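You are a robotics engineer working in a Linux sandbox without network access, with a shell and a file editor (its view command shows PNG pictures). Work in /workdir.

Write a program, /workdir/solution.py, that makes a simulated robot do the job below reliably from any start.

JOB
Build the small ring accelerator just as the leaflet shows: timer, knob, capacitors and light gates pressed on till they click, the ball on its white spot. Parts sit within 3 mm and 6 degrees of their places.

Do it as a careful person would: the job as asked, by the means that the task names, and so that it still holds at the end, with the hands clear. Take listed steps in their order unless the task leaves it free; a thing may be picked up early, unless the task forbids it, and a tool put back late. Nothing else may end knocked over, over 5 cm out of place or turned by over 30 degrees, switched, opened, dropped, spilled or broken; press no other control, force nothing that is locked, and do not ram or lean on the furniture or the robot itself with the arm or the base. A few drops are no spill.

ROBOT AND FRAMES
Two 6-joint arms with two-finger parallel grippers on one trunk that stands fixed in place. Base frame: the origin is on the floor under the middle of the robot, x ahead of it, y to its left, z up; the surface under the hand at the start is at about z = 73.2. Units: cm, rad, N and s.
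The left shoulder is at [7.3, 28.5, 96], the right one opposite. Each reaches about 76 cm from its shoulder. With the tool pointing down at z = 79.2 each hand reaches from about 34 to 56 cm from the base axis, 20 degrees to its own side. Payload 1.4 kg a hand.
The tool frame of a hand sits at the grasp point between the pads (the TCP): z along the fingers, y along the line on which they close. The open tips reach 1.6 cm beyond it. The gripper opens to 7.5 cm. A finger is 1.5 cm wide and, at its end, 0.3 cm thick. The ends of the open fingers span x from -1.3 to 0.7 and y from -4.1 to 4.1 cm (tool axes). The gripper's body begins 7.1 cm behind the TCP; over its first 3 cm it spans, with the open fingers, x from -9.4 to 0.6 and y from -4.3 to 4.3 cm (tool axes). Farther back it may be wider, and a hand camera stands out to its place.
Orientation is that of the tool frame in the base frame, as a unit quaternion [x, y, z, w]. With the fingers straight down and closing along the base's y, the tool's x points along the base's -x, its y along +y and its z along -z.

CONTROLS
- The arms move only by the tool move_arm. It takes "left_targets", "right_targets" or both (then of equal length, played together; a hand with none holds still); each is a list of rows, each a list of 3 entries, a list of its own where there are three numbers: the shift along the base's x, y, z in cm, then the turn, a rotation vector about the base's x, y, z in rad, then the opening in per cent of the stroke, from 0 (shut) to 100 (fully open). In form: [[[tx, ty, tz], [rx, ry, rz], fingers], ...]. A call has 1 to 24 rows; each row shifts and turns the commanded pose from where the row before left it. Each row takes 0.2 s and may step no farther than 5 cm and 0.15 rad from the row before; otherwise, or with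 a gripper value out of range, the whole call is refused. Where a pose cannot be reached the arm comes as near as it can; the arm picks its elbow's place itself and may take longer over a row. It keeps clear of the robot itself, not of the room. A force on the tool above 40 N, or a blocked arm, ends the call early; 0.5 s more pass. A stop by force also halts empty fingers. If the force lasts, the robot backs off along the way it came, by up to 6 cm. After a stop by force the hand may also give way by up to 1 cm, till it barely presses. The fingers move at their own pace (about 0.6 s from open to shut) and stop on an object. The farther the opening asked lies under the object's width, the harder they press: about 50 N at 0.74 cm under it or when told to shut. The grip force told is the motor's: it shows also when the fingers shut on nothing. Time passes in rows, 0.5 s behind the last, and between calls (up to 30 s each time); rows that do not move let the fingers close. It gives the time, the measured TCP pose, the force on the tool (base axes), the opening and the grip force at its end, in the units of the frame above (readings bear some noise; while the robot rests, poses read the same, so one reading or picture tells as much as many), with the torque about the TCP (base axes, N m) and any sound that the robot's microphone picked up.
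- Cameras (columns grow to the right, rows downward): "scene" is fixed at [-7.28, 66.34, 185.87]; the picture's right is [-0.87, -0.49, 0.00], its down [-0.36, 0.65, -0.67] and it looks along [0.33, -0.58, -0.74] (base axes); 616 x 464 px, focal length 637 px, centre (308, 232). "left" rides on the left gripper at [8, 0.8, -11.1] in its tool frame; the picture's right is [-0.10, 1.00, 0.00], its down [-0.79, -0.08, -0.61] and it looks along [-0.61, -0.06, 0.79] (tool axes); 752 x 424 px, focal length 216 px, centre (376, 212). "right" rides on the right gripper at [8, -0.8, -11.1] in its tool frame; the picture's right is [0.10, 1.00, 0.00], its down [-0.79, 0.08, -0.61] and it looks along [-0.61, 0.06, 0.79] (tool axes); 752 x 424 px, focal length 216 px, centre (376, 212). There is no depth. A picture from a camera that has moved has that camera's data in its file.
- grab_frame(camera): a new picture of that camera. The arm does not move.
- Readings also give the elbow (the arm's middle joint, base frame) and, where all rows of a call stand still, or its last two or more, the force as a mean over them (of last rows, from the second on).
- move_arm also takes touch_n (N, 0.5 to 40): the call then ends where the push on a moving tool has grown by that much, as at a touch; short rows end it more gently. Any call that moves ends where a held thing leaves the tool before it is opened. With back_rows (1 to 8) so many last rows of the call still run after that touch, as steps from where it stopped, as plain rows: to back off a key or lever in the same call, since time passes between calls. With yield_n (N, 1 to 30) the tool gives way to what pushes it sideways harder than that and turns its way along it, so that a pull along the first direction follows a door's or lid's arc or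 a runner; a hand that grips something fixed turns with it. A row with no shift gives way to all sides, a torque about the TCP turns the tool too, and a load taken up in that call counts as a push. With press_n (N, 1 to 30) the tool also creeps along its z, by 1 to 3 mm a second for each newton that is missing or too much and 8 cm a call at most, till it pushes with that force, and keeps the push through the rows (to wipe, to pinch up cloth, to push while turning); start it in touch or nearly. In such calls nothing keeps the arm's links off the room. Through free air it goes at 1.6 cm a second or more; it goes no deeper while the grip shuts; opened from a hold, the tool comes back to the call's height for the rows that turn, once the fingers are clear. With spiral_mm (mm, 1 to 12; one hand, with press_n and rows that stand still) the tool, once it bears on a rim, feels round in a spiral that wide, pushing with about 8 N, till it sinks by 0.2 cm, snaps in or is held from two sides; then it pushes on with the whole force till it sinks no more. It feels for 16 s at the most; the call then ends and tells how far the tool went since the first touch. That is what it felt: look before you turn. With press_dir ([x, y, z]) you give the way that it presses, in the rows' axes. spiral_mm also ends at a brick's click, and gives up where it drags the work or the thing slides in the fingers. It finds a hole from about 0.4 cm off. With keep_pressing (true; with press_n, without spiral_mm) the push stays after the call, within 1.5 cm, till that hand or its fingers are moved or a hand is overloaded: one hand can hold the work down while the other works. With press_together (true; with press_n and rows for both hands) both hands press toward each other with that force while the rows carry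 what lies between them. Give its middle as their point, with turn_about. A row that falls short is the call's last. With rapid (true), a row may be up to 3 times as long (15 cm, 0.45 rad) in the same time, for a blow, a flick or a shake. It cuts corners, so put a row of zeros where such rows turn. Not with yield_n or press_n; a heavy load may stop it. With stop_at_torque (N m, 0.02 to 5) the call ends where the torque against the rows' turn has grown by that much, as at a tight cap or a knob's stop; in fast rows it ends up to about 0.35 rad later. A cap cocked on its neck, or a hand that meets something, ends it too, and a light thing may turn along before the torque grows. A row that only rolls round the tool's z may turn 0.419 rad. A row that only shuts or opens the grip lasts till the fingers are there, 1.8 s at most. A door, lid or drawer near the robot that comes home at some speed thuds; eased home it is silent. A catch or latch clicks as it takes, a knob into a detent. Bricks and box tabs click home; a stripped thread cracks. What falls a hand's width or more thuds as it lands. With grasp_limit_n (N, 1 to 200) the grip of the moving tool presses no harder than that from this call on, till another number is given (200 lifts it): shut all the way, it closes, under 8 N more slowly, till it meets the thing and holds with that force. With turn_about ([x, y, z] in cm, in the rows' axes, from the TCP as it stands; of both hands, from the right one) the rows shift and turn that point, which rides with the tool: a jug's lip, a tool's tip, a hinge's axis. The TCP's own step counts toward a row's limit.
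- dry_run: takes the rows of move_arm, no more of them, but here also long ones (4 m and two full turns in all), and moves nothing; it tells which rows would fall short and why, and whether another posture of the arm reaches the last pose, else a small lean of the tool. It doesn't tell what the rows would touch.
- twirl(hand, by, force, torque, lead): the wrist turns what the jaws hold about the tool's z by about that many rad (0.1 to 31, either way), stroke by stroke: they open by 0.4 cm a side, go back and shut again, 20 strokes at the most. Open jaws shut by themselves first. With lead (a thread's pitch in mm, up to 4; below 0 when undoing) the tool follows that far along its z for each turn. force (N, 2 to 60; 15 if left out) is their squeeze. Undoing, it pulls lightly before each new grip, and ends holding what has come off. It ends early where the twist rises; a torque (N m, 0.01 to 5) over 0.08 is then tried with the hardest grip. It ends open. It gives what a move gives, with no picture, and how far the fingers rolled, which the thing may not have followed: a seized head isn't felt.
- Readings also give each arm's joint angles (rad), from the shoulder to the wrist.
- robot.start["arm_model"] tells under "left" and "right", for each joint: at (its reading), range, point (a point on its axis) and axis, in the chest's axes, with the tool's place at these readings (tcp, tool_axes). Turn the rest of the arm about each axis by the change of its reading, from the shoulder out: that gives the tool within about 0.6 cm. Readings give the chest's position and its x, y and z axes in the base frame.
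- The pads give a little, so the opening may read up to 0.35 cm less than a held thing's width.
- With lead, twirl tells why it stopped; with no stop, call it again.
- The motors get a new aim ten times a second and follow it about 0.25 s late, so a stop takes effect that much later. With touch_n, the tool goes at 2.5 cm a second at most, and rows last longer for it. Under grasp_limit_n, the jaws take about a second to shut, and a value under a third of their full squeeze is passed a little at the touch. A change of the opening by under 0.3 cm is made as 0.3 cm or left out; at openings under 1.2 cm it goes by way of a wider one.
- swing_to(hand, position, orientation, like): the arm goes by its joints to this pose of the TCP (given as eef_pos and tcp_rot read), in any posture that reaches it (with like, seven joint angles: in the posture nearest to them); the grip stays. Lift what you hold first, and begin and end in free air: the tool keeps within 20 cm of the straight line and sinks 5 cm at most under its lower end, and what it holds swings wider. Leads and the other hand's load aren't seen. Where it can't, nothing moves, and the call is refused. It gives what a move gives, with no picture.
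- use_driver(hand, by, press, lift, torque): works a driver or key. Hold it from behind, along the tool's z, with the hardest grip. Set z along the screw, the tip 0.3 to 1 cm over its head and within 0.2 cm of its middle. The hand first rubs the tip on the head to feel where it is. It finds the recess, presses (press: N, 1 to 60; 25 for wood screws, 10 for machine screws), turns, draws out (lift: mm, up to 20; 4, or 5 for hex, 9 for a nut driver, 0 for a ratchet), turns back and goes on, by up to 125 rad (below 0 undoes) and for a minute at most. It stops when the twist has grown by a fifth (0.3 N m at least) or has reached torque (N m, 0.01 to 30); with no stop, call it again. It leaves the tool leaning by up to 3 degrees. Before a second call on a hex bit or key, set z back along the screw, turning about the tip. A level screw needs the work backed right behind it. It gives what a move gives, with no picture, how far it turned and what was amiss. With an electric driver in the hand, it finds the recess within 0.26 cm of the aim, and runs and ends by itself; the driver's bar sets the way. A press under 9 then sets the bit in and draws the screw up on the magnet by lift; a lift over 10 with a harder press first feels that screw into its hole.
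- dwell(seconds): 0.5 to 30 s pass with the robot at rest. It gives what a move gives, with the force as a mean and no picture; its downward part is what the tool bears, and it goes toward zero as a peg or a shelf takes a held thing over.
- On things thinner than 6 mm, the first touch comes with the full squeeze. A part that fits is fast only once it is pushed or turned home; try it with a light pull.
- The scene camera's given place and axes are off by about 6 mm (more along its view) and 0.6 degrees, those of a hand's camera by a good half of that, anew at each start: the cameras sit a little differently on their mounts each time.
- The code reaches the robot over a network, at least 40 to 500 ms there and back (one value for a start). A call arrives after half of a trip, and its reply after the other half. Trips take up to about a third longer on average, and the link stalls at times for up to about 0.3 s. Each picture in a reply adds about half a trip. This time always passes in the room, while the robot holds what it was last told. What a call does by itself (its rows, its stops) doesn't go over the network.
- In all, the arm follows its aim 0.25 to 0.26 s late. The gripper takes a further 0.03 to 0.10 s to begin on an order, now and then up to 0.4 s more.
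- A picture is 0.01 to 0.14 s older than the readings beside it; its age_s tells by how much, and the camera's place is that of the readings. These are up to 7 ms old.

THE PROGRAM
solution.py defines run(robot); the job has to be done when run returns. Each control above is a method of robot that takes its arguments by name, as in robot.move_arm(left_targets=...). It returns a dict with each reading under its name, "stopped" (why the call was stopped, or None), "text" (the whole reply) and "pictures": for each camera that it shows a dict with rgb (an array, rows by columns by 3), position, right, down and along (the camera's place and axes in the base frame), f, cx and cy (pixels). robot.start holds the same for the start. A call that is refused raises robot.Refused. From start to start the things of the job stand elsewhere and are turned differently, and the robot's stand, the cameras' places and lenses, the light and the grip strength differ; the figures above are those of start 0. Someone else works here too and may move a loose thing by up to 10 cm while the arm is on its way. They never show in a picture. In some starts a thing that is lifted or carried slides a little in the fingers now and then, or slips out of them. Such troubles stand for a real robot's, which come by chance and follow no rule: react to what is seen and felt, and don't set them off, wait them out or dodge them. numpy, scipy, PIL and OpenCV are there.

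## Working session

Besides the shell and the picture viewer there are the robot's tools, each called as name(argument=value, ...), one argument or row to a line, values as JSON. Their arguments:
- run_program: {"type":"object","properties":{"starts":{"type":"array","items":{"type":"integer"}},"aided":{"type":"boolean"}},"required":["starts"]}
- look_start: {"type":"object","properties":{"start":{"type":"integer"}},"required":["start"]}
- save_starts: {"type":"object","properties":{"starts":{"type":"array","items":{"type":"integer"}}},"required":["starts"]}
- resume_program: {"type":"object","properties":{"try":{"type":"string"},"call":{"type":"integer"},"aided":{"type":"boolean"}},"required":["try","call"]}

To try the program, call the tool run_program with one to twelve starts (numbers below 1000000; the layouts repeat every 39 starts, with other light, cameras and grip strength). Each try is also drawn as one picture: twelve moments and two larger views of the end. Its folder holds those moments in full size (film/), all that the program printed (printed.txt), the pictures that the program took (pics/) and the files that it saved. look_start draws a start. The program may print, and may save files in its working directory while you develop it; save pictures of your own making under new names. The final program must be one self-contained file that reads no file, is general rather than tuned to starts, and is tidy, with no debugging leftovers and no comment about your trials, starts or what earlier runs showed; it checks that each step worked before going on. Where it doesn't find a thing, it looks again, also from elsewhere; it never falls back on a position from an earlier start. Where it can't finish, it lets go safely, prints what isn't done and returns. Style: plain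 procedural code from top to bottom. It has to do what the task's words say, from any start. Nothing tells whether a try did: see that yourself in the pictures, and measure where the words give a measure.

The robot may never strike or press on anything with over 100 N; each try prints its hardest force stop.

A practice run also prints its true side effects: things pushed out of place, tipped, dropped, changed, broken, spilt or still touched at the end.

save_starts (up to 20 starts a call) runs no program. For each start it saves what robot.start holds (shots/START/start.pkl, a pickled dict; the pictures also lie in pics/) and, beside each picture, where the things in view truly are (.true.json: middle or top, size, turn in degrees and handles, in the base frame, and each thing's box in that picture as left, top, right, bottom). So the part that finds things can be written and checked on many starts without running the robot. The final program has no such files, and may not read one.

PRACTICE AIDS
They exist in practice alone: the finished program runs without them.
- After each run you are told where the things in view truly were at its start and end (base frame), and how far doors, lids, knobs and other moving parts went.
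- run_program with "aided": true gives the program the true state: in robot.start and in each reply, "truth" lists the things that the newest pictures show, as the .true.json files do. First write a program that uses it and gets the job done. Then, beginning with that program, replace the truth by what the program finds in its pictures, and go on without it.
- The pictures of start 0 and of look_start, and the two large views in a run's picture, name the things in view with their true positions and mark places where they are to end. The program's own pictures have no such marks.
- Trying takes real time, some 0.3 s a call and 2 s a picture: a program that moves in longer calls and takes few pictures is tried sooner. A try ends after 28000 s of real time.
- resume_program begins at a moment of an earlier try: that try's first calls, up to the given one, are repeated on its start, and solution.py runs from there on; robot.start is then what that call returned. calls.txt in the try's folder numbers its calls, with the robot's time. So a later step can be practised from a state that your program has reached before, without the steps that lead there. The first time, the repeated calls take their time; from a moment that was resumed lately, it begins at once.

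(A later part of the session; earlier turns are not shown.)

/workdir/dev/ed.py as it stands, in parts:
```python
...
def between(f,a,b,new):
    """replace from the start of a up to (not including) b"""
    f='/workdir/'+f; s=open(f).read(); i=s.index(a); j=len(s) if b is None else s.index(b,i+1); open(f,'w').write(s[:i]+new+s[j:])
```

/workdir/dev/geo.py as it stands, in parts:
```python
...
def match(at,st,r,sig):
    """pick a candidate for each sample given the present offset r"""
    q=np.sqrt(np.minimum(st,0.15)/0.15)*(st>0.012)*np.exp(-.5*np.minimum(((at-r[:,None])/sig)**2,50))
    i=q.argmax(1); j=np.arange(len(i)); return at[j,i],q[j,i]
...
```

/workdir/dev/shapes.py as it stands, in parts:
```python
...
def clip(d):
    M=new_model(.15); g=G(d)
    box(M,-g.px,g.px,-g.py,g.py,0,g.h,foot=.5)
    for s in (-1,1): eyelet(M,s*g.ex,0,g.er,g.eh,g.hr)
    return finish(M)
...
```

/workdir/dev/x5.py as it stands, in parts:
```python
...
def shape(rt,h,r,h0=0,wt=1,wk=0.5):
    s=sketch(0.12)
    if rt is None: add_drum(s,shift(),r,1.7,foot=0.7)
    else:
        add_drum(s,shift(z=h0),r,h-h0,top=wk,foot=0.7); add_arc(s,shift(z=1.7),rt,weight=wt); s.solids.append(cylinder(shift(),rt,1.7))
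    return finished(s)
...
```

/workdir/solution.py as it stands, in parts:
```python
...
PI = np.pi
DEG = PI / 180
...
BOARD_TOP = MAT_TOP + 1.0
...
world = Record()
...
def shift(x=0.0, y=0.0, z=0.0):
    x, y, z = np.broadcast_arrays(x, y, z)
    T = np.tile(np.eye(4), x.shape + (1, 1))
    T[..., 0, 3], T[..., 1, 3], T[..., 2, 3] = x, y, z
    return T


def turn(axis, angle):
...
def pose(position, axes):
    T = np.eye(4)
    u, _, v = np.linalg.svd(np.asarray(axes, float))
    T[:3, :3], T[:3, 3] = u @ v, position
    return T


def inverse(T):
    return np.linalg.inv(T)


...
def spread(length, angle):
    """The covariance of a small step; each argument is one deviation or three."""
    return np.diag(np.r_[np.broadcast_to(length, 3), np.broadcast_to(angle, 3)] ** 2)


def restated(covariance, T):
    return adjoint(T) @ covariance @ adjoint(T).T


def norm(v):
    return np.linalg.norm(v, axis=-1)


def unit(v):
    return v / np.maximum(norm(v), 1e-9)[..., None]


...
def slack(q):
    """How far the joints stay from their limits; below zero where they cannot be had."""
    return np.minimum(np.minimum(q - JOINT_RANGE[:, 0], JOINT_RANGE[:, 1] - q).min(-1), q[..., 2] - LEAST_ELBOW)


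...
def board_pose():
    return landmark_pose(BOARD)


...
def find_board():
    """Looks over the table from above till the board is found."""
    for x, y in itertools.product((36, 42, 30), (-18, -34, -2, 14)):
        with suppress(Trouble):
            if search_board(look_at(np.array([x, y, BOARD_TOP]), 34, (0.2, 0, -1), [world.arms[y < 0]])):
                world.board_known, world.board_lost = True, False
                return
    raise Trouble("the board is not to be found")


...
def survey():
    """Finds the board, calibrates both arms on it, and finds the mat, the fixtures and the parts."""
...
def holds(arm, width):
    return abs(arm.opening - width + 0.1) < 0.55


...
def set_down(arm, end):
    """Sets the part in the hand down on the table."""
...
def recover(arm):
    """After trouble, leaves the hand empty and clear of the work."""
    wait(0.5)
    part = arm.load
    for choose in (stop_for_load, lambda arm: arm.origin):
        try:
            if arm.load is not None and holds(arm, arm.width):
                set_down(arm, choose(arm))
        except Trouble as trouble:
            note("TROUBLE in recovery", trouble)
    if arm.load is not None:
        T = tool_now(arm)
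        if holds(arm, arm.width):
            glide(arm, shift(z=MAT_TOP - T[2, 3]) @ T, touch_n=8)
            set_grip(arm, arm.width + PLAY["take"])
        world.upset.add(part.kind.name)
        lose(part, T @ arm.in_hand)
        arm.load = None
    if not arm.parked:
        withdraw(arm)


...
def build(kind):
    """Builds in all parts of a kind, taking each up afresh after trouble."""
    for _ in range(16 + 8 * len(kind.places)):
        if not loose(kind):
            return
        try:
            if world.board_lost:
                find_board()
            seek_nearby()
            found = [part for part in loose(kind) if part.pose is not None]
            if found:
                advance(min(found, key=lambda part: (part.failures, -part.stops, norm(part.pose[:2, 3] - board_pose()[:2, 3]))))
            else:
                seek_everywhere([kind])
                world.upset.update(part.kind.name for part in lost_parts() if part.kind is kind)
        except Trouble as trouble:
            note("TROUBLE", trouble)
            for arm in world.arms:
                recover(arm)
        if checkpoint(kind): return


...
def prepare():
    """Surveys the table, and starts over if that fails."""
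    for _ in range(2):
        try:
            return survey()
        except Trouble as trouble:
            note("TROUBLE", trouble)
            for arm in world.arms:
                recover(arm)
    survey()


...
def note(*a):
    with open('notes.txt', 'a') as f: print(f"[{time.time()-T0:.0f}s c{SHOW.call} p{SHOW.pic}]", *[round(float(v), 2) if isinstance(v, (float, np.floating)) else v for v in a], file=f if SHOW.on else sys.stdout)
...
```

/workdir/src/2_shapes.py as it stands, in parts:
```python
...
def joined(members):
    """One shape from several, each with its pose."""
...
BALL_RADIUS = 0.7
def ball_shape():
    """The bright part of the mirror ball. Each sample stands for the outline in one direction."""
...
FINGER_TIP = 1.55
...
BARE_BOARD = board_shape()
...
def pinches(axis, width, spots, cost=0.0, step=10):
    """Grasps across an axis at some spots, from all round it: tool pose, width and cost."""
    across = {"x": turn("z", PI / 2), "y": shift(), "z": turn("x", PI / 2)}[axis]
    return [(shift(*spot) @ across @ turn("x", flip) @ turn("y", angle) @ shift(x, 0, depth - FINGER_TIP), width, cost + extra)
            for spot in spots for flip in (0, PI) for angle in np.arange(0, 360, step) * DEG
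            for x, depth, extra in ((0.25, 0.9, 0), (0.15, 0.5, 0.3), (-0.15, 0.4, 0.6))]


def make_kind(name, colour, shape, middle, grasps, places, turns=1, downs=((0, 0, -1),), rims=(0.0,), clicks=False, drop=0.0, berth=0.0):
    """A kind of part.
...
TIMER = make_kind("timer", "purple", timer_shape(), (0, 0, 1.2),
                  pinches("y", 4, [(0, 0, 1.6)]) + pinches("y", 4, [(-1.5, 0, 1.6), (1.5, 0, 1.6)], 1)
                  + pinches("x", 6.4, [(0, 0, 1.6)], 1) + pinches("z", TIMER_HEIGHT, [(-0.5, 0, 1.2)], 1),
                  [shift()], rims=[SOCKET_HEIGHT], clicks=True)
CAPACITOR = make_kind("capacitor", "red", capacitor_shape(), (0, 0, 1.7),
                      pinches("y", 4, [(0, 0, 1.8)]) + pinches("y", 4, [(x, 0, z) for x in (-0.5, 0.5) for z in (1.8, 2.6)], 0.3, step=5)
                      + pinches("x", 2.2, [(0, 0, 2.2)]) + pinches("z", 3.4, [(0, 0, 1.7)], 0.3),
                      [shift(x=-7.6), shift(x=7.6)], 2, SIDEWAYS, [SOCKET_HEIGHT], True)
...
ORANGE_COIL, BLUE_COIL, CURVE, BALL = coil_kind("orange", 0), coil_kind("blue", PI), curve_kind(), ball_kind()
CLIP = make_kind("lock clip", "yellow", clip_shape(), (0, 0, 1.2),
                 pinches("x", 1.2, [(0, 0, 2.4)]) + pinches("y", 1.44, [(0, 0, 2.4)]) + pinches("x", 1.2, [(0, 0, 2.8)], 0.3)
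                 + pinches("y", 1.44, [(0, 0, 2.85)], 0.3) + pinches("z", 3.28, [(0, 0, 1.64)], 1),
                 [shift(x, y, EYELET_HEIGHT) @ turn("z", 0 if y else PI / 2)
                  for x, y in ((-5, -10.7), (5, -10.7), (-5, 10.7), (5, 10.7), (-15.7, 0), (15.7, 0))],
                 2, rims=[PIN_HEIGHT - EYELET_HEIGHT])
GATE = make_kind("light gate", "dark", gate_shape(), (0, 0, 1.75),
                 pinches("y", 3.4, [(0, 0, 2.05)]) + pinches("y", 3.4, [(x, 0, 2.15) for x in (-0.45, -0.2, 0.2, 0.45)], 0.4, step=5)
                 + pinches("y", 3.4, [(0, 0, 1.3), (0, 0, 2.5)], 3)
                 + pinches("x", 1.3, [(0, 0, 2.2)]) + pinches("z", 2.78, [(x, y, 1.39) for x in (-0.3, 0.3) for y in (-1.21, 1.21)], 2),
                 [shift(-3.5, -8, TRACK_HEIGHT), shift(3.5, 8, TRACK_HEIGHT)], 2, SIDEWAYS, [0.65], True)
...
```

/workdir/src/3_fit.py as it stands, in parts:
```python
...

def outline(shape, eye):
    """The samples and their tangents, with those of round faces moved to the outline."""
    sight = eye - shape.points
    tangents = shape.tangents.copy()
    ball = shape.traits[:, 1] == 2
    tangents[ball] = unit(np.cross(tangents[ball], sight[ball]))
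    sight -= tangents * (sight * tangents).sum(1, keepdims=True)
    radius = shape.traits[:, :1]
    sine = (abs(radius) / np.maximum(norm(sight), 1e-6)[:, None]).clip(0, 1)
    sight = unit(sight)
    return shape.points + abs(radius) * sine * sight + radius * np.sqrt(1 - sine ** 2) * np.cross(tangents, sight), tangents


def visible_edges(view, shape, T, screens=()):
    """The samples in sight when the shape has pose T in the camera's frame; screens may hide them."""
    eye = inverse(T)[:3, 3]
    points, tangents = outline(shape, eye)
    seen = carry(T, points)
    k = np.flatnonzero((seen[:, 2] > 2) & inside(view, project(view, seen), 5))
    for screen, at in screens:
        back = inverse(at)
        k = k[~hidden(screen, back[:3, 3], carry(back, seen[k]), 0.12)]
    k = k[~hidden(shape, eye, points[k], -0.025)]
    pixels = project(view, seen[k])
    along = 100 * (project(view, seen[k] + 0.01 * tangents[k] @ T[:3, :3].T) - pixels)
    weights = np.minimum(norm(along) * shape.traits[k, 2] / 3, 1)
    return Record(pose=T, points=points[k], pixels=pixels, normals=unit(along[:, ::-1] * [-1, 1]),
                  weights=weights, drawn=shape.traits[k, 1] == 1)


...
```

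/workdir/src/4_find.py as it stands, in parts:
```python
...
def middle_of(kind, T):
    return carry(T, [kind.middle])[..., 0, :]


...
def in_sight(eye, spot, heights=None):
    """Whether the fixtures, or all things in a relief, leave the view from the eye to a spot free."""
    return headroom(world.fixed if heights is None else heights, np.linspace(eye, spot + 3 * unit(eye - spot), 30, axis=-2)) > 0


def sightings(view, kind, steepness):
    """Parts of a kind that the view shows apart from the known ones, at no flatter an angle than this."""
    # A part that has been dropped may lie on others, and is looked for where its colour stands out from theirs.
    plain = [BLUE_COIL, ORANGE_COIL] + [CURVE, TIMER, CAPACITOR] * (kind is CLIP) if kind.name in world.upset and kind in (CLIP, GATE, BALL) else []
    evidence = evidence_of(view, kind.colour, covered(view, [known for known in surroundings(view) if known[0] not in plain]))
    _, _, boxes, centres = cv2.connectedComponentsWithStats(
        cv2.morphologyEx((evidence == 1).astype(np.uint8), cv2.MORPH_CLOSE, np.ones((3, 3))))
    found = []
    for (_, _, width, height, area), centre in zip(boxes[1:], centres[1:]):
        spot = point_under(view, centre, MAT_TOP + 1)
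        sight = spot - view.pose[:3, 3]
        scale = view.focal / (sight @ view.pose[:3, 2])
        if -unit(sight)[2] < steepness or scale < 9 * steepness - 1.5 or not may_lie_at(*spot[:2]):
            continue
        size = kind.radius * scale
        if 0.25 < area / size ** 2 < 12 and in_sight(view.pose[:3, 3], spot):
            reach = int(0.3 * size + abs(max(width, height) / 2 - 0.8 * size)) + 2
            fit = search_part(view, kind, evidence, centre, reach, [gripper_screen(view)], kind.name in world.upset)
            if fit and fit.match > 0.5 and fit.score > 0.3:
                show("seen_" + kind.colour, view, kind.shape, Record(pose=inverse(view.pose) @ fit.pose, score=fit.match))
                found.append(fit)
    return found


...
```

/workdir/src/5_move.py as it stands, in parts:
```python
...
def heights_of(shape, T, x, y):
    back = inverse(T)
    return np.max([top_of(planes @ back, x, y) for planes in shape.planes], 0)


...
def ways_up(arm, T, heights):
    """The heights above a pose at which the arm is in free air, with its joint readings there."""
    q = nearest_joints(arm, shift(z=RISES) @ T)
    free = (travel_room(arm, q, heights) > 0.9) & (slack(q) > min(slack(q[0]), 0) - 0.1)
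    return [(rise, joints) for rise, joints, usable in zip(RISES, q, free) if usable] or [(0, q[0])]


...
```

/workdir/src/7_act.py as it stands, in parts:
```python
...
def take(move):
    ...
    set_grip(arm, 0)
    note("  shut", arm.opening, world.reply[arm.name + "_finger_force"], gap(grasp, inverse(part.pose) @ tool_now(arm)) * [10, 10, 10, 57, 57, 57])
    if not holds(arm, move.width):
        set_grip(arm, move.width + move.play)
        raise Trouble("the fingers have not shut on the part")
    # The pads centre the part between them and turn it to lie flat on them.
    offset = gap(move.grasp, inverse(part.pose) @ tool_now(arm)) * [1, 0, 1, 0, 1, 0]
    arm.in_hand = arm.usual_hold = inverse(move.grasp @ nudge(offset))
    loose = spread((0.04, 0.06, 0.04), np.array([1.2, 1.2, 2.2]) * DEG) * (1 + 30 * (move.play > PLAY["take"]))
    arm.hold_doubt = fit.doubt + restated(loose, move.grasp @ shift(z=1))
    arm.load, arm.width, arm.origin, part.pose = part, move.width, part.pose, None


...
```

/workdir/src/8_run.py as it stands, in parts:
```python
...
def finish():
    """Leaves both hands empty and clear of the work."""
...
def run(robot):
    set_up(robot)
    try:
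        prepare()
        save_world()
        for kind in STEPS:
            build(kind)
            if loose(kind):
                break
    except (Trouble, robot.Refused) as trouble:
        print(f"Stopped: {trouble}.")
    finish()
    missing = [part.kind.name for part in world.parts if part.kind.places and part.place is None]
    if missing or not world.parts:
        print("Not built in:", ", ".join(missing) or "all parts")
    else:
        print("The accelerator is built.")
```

```bash
cd /workdir && grep -l Traceback runs/01[6-9]*/notes.txt runs/02*/notes.txt; cat > dev/final.py <<'E'
import glob,re,ast
s=''.join(open(f).read() for f in sorted(glob.glob('/workdir/src/*.py')))
def sub(a,b):
    global s; assert a in s,a; s=s.replace(a,b)
sub('''        try:
            if arm.load is not None and holds(arm, arm.width):
                set_down(arm, choose(arm))
        except Trouble as trouble:
            note("TROUBLE in recovery", trouble)
''','''        with suppress(Trouble):
            if arm.load is not None and holds(arm, arm.width):
                set_down(arm, choose(arm))
''')
sub('''            return survey()
        except Trouble as trouble:
            note("TROUBLE", trouble)
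''','''            return survey()
        except Trouble as trouble:
            print(f"Surveying again: {trouble}.")
''')
sub('''            note("TROUBLE", trouble)
''','''            print(f"Taking up the {kind.name} afresh: {trouble}.")
''')
s=''.join(l for l in s.splitlines(True) if not re.match(r'\s*(note\(|show\(|if part is target: show\(|if checkpoint\(|save_world\(\))',l))
assert not re.search(r'\b(note|show|checkpoint|save_world)\(',s)
open('/workdir/solution.py','w').write(s)
t=ast.parse(s)
used={n.id for n in ast.walk(t) if isinstance(n,ast.Name) and isinstance(n.ctx,ast.Load)}
import builtins
defined=set(dir(builtins))|{n.id for n in ast.walk(t) if isinstance(n,ast.Name) and isinstance(n.ctx,ast.Store)}|{n.name for n in ast.walk(t) if isinstance(n,(ast.FunctionDef,ast.ClassDef,ast.ExceptHandler))}|{a.arg for a in ast.walk(t) if isinstance(a,ast.arg)}|{(a.asname or a.name) for a in ast.walk(t) if isinstance(a,ast.alias)}
print('undefined',used-defined)
top={n.name for n in t.body if isinstance(n,ast.FunctionDef)}|{m.id for n in t.body if isinstance(n,ast.Assign) for x in n.targets for m in ast.walk(x) if isinstance(m,ast.Name)}
print('unused top',top-used)
for f in ast.walk(t):
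    if isinstance(f,ast.FunctionDef):
        st={n.id for n in ast.walk(f) if isinstance(n,ast.Name) and isinstance(n.ctx,ast.Store)}|{a.arg for a in f.args.args}
        ld={n.id for n in ast.walk(f) if isinstance(n,ast.Name) and isinstance(n.ctx,ast.Load)}
        if st-ld-{'_'}: print('unused in',f.name,st-ld-{'_'})
        if st&top: print('shadows in',f.name,st&top)
L=s.splitlines(); print(len(L),'lines; over 130:',sum(len(l)>130 for l in L),'over 140:',sum(len(l)>140 for l in L),'max',max(map(len,L)))
E
python dev/final.py; awk 'length>135{print FILENAME":"FNR": "$0}' src/*.py | grep -v -E 'note\(|show\(' | sed -E 's/: +/: /' | cut -c1-200
```

```text
undefined set()
unused top {'run'}
shadows in outline {'sight'}
shadows in sightings {'sight'}
shadows in ways_up {'rise'}
shadows in take {'loose'}
2482 lines; over 130: 28 over 140: 9 max 155
src/2_shapes.py:285: def make_kind(name, colour, shape, middle, grasps, places, turns=1, downs=((0, 0, -1),), rims=(0.0,), clicks=False, drop=0.0, berth=0.0):
src/2_shapes.py:327: kind = make_kind("ball", "pale", ball_shape(), (0, 0, 0), [], [shift(3.65, -8, 1.92 + BALL_RADIUS) @ turn("y", 4 * DEG)], 24, drop=0.6)
src/2_shapes.py:328: kind.tools = np.array([turn("y", PI) @ shift(x, 0, depth - FINGER_TIP) for x, depth in ((0.05, 0.28), (-0.25, 0.25), (0.05, -0.35), (-0.4, -0.35))])
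src/2_shapes.py:341: pinches("y", 4, [(0, 0, 1.8)]) + pinches("y", 4, [(x, 0, z) for x in (-0.5, 0.5) for z in (1.8, 2.6)], 0.3, step=5)
src/2_shapes.py:356: + pinches("x", 1.3, [(0, 0, 2.2)]) + pinches("z", 2.78, [(x, y, 1.39) for x in (-0.3, 0.3) for y in (-1.21, 1.21)], 2),
src/4_find.py:83: return np.median(heights_of(world.built, board_pose(), *np.meshgrid(x + np.linspace(-0.4, 0.4, 3), y + np.linspace(-0.4, 0.4, 3))).clip(BOARD_TOP))
src/4_find.py:305: plain = [BLUE_COIL, ORANGE_COIL] + [CURVE, TIMER, CAPACITOR] * (kind is CLIP) if kind.name in world.upset and kind in (CLIP, GATE, BALL) else []
src/4_find.py:360: part.top_known += side * np.clip((0.85 - red[v, u].mean()) / 0.15, -1, 1) * (facing * view.focal / points[0, 2] / 10) ** 2
src/4_find.py:367: return [part for part in world.parts if part.pose is None and part.place is None and all(arm.load is not part for arm in world.arms)]
src/4_find.py:382: if all(other.pose is None or norm(middle_of(other.kind, other.pose) - middle_of(kind, fit.pose)) > 1.5 for other in world.parts):
src/5_move.py:87: rings = [ring_of(section(z), 0.45 + 0.2 * (FINGER_TIP - z)) for z in (FINGER_TIP, 1.2, 0.8, 0.3, -0.3, -1.1, -2, -3, -3.9, -5.2, -6.2)]
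src/5_move.py:93: PALM_CLOUD = np.concatenate([ring_of(rectangle(-9.5, 0.7, -4.5, 4.5, z), 2) for z in (-6.6, -10.4)] + [cylinder(shift(-4.4, 0, -16), 3.8, 3)])
src/6_plan.py:26: costs = 8 * (0.16 - slack(q)).clip(0) + (6 if purpose == "place" else 1.5) * (0.9 - q[:, 2]).clip(0) + 12 * (0.68 - q[:, 2]).clip(0)
src/6_plan.py:69: cost += sum(2.0 * ~in_sight((tools[k] @ arm.mount)[:, :3, 3] + [0, 0, up], middle_of(kind, T), levels[0]) for up in (0, 5))
src/6_plan.py:188: np.arange(0, 360, 15) * DEG, np.array([15, 35, 48, 55, 60]) * DEG, np.arange(0, 360, 30) * DEG, np.arange(-2.5, kind.radius + 2, 0.5)))
src/6_plan.py:197: costs = way_cost + 4 * lifts.clip(0) + 0.3 * abs(behind[k]) + 3 * (behind[k] < 0.5) + lean[k] ** 2 + 8 * (0.3 - slack(q).min(0)).clip(0)
src/7_act.py:101: if max(rest[2, :3] @ fit.pose[2, :3] for rest in (part.kind.rests[:part.kind.usual_rests] @ part.kind.twins[:, None]).reshape(-1, 4, 4)) < 0.8:
src/7_act.py:231: wide = arm.hold_doubt + 0.4 ** 2 * downs.T @ downs + restated(spread((0.1, 0.04, 0.1), np.array([1.5, 6, 1.5]) * DEG), inverse(hold) @ pads)
src/7_act.py:460: world.built = joined([(BARE_BOARD, shift())] + [(other.kind.shape, other.place) for other in world.parts if other.place is not None])
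```

```bash
cd /workdir/dev && cat > e1.py <<'E'
from ed import *
f='src/2_shapes.py'
sub(f,'places, turns=1, downs=((0, 0, -1),), rims=(0.0,), clicks=False, drop=0.0, berth=0.0):','places, turns=1, downs=((0, 0, -1),), rims=(0.0,),\n              clicks=False, drop=0.0, berth=0.0):')
sub(f,'''    kind = make_kind("ball", "pale", ball_shape(), (0, 0, 0), [], [shift(3.65, -8, 1.92 + BALL_RADIUS) @ turn("y", 4 * DEG)], 24, drop=0.6)
    kind.tools = np.array([turn("y", PI) @ shift(x, 0, depth - FINGER_TIP) for x, depth in ((0.05, 0.28), (-0.25, 0.25), (0.05, -0.35), (-0.4, -0.35))])
''','''    white_spot = shift(3.65, -8, 1.92 + BALL_RADIUS) @ turn("y", 4 * DEG)
    kind = make_kind("ball", "pale", ball_shape(), (0, 0, 0), [], [white_spot], 24, drop=0.6)
    kind.tools = np.array([turn("y", PI) @ shift(x, 0, depth - FINGER_TIP)
                           for x, depth in ((0.05, 0.28), (-0.25, 0.25), (0.05, -0.35), (-0.4, -0.35))])
''')
sub(f,'''pinches("y", 4, [(0, 0, 1.8)]) + pinches("y", 4, [(x''','''pinches("y", 4, [(0, 0, 1.8)])
                      + pinches("y", 4, [(x''')
sub(f,'''+ pinches("x", 1.3, [(0, 0, 2.2)]) + pinches("z", 2.78''','''+ pinches("x", 1.3, [(0, 0, 2.2)])
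                 + pinches("z", 2.78''')
f='src/3_fit.py'
between(f,'def outline(','def visible_edges','''def outline(shape, eye):
    """The samples and their tangents, with those of round faces moved to the outline."""
    ray = eye - shape.points
    tangents = shape.tangents.copy()
    ball = shape.traits[:, 1] == 2
    tangents[ball] = unit(np.cross(tangents[ball], ray[ball]))
    ray -= tangents * (ray * tangents).sum(1, keepdims=True)
    radius = shape.traits[:, :1]
    sine = (abs(radius) / np.maximum(norm(ray), 1e-6)[:, None]).clip(0, 1)
    ray = unit(ray)
    return shape.points + abs(radius) * sine * ray + radius * np.sqrt(1 - sine ** 2) * np.cross(tangents, ray), tangents


''')
f='src/4_find.py'
sub(f,'''        return np.median(heights_of(world.built, board_pose(), *np.meshgrid(x + np.linspace(-0.4, 0.4, 3), y + np.linspace(-0.4, 0.4, 3))).clip(BOARD_TOP))
''','''        around = np.linspace(-0.4, 0.4, 3)
        return np.median(heights_of(world.built, board_pose(), *np.meshgrid(x + around, y + around)).clip(BOARD_TOP))
''')
sub(f,'''    plain = [BLUE_COIL, ORANGE_COIL] + [CURVE, TIMER, CAPACITOR] * (kind is CLIP) if kind.name in world.upset and kind in (CLIP, GATE, BALL) else []
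''','''    plain = []
    if kind.name in world.upset and kind in (CLIP, GATE, BALL):
        plain = [BLUE_COIL, ORANGE_COIL] + [CURVE, TIMER, CAPACITOR] * (kind is CLIP)
''')
sub(f,'''        sight = spot - view.pose[:3, 3]
        scale = view.focal / (sight @ view.pose[:3, 2])
        if -unit(sight)[2] <''','''        ray = spot - view.pose[:3, 3]
        scale = view.focal / (ray @ view.pose[:3, 2])
        if -unit(ray)[2] <''')
sub(f,'''                part.top_known += side * np.clip((0.85 - red[v, u].mean()) / 0.15, -1, 1) * (facing * view.focal / points[0, 2] / 10) ** 2
''','''                printed = np.clip((0.85 - red[v, u].mean()) / 0.15, -1, 1)
                part.top_known += side * printed * (facing * view.focal / points[0, 2] / 10) ** 2
''')
sub(f,'''    return [part for part in world.parts if part.pose is None and part.place is None and all(arm''','''    return [part for part in world.parts
            if part.pose is None and part.place is None and all(arm''')
sub(f,'''                if all(other.pose is None or norm(middle_of(other.kind, other.pose) - middle_of(kind, fit.pose)) > 1.5 for other in world.parts):
                    part.pose, part.doubt, part.top_known = fit.pose, fit.doubt, 0.0
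                    if part.last is None or norm(middle_of(kind, fit.pose) - part.last) > 2:
''','''                middle = middle_of(kind, fit.pose)
                if all(other.pose is None or norm(middle_of(other.kind, other.pose) - middle) > 1.5 for other in world.parts):
                    part.pose, part.doubt, part.top_known = fit.pose, fit.doubt, 0.0
                    if part.last is None or norm(middle - part.last) > 2:
''')
f='src/5_move.py'
sub(f,'(FINGER_TIP - z)) for z in (FINGER_TIP, 1.2','(FINGER_TIP - z))\n             for z in (FINGER_TIP, 1.2')
sub(f,'for z in (-6.6, -10.4)] + [cylinder','for z in (-6.6, -10.4)]\n                            + [cylinder')
sub(f,'[(rise, joints) for rise, joints, usable in','[(height, joints) for height, joints, usable in')
f='src/6_plan.py'
sub(f,'''    costs = 8 * (0.16 - slack(q)).clip(0) + (6 if purpose == "place" else 1.5) * (0.9 - q[:, 2]).clip(0) + 12 * (0.68 - q[:, 2]).clip(0)
''','''    costs = 8 * (0.16 - slack(q)).clip(0)
    costs += (6 if purpose == "place" else 1.5) * (0.9 - q[:, 2]).clip(0) + 12 * (0.68 - q[:, 2]).clip(0)
''')
sub(f,'''                cost += sum(2.0 * ~in_sight((tools[k] @ arm.mount)[:, :3, 3] + [0, 0, up], middle_of(kind, T), levels[0]) for up in (0, 5))
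''','''                eyes = (tools[k] @ arm.mount)[:, :3, 3]
                cost += sum(2.0 * ~in_sight(eyes + [0, 0, up], middle_of(kind, T), levels[0]) for up in (0, 5))
''')
sub(f,'np.arange(0, 360, 30) * DEG, np.arange(-2.5','np.arange(0, 360, 30) * DEG,\n        np.arange(-2.5')
sub(f,''' + 3 * (behind[k] < 0.5) + lean[k] ** 2 + 8 * (0.3 - slack(q).min(0)).clip(0)
''',''' + 3 * (behind[k] < 0.5)
        costs += lean[k] ** 2 + 8 * (0.3 - slack(q).min(0)).clip(0)
''')
f='src/7_act.py'
sub(f,'''    if max(rest[2, :3] @ fit.pose[2, :3] for rest in (part.kind.rests[:part.kind.usual_rests] @ part.kind.twins[:, None]).reshape(-1, 4, 4)) < 0.8:
''','''    usual = part.kind.rests[:part.kind.usual_rests] @ part.kind.twins[:, None]
    if (usual[..., 2, :3] @ fit.pose[2, :3]).max() < 0.8:
''')
sub(f,'''    wide = arm.hold_doubt + 0.4 ** 2 * downs.T @ downs + restated(spread((0.1, 0.04, 0.1), np.array([1.5, 6, 1.5]) * DEG), inverse(hold) @ pads)
''','''    swing = restated(spread((0.1, 0.04, 0.1), np.array([1.5, 6, 1.5]) * DEG), inverse(hold) @ pads)
    wide = arm.hold_doubt + 0.4 ** 2 * downs.T @ downs + swing
''')
sub(f,'''    world.built = joined([(BARE_BOARD, shift())] + [(other.kind.shape, other.place) for other in world.parts if other.place is not None])
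''','''    built = [(other.kind.shape, other.place) for other in world.parts if other.place is not None]
    world.built = joined([(BARE_BOARD, shift())] + built)
''')
sub(f,'    loose = spread((0.04, 0.06, 0.04)','    seating = spread((0.04, 0.06, 0.04)')
sub(f,'restated(loose, move.grasp','restated(seating, move.grasp')
sub('src/8_run.py','''        print(f"Stopped: {trouble}.")
    finish()
''','''        print(f"Stopped: {trouble}.")
    finally:
        finish()
''')
E
python e1.py && cd .. && python dev/final.py && grep -n -E '^\s*#' solution.py | grep -v -- '-----' | cut -c1-175 && grep -n -i -E 'open\(|pickle|truth|start[0-9]|/workdir|import ' solution.py | cut -c1-100; sed -n '/^def build(/,$p' solution.py
```

```text
undefined set()
unused top {'run'}
2503 lines; over 130: 9 over 140: 0 max 135
114:# With its elbow any straighter than this, the arm shakes.
117:# An arm's errors: six joint offsets, its base's pose, its camera's pose, and the sag of three joints.
198:# The landmarks lie level; the filter's state holds their x, y and yaw behind the errors of both arms.
213:# A shape is a set of edge samples, for fitting it to pictures, and of convex solids, for
214:# hidden edges, silhouettes and clearances. Patches are solids of another colour.
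577:# A search is a list of (reach, tolerance) in pixels, from coarse to fine.
778:# One Kalman filter holds both arms' errors and the places of the board and the mat.
909:# A colour is three ranges: of log(red / green), of log(blue / green) and of log brightness,
910:# after the picture has been balanced on the mat.
1145:    # Areas of its colour that are much larger than the part are a background, against which it does not show.
1184:        # Gleams on the grey track look much like the ball; near its spot the track is orange.
1207:    # A part that has been dropped may lie on others, and is looked for where its colour stands out from theirs.
1295:# A relief is a height map of all that the arms must keep above.
1698:# A move takes one part with one grasp either to its place or to a stop on the mat.
1703:# To fetch a far part the jaws may meet it askew; it turns to lie flat between them.
1727:        # The fingers are to close along the track, so that they keep the ball from rolling when it is let go.
2092:        # Other parts may hide it from so low down; then it is left to the fingers to tell.
2097:        # In the track, the tips reach the ball's middle only when they touch the walls.
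2104:    # The pads centre the part between them and turn it to lie flat on them.
2334:            # A capacitor needs a push from its socket's rim on, so a light touch does not find the socket.
7:import itertools
8:from contextlib import suppress
9:from functools import partial
10:from types import SimpleNamespace as Record
12:import cv2
13:import numpy as np
14:from scipy.spatial import ConvexHull
15:from scipy.spatial.transform import Rotation
def build(kind):
    """Builds in all parts of a kind, taking each up afresh after trouble."""
    for _ in range(16 + 8 * len(kind.places)):
        if not loose(kind):
            return
        try:
            if world.board_lost:
                find_board()
            seek_nearby()
            found = [part for part in loose(kind) if part.pose is not None]
            if found:
                advance(min(found, key=lambda part: (part.failures, -part.stops, norm(part.pose[:2, 3] - board_pose()[:2, 3]))))
            else:
                seek_everywhere([kind])
                world.upset.update(part.kind.name for part in lost_parts() if part.kind is kind)
        except Trouble as trouble:
            print(f"Taking up the {kind.name} afresh: {trouble}.")
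            for arm in world.arms:
                recover(arm)


# ---------------------------------------------------------------- the job

def prepare():
    """Surveys the table, and starts over if that fails."""
    for _ in range(2):
        try:
            return survey()
        except Trouble as trouble:
            print(f"Surveying again: {trouble}.")
            for arm in world.arms:
                recover(arm)
    survey()


def finish():
    """Leaves both hands empty and clear of the work."""
    for step, arm in itertools.product((recover, park), world.arms):
        try:
            step(arm)
        except (Trouble, world.robot.Refused) as trouble:
            print(f"The {arm.name} hand may not be clear: {trouble}.")


def run(robot):
    set_up(robot)
    try:
        prepare()
        for kind in STEPS:
            build(kind)
            if loose(kind):
                break
    except (Trouble, robot.Refused) as trouble:
        print(f"Stopped: {trouble}.")
    finally:
        finish()
    missing = [part.kind.name for part in world.parts if part.kind.places and part.place is None]
    if missing or not world.parts:
        print("Not built in:", ", ".join(missing) or "all parts")
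    else:
        print("The accelerator is built.")
```

```bash
cd /workdir && python dev/final.py && wc -l solution.py && md5sum solution.py && head -40 solution.py && ls
```

```text
undefined set()
unused top {'run'}
2503 lines; over 130: 9 over 140: 0 max 135
2503 solution.py
0f4285ad18e018e66a19bd54b9b4af60  solution.py
"""Builds the small ring accelerator from its kit.

The hand cameras find the board and the parts by their colours and edges. Pictures of the
board also calibrate each arm. A planner picks grasps, with stops on the mat where a part
has to be turned over or handed to the other arm. Lengths are in cm, angles in rad.
"""
import itertools
from contextlib import suppress
from functools import partial
from types import SimpleNamespace as Record

import cv2
import numpy as np
from scipy.spatial import ConvexHull
from scipy.spatial.transform import Rotation

PI = np.pi
DEG = PI / 180
MAT_TOP = 73.2
MAT_THICKNESS = 0.2
BOARD_TOP = MAT_TOP + 1.0
STROKE = 7.5

world = Record()


class Trouble(Exception):
    """A step has not worked and has to be taken up afresh."""


# ---------------------------------------------------------------- poses (4 x 4 matrices)

def shift(x=0.0, y=0.0, z=0.0):
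    x, y, z = np.broadcast_arrays(x, y, z)
    T = np.tile(np.eye(4), x.shape + (1, 1))
    T[..., 0, 3], T[..., 1, 3], T[..., 2, 3] = x, y, z
    return T


def turn(axis, angle):
__pycache__
dev
mk.sh
pics
runs
shots
solution.py
src
start0
v
```

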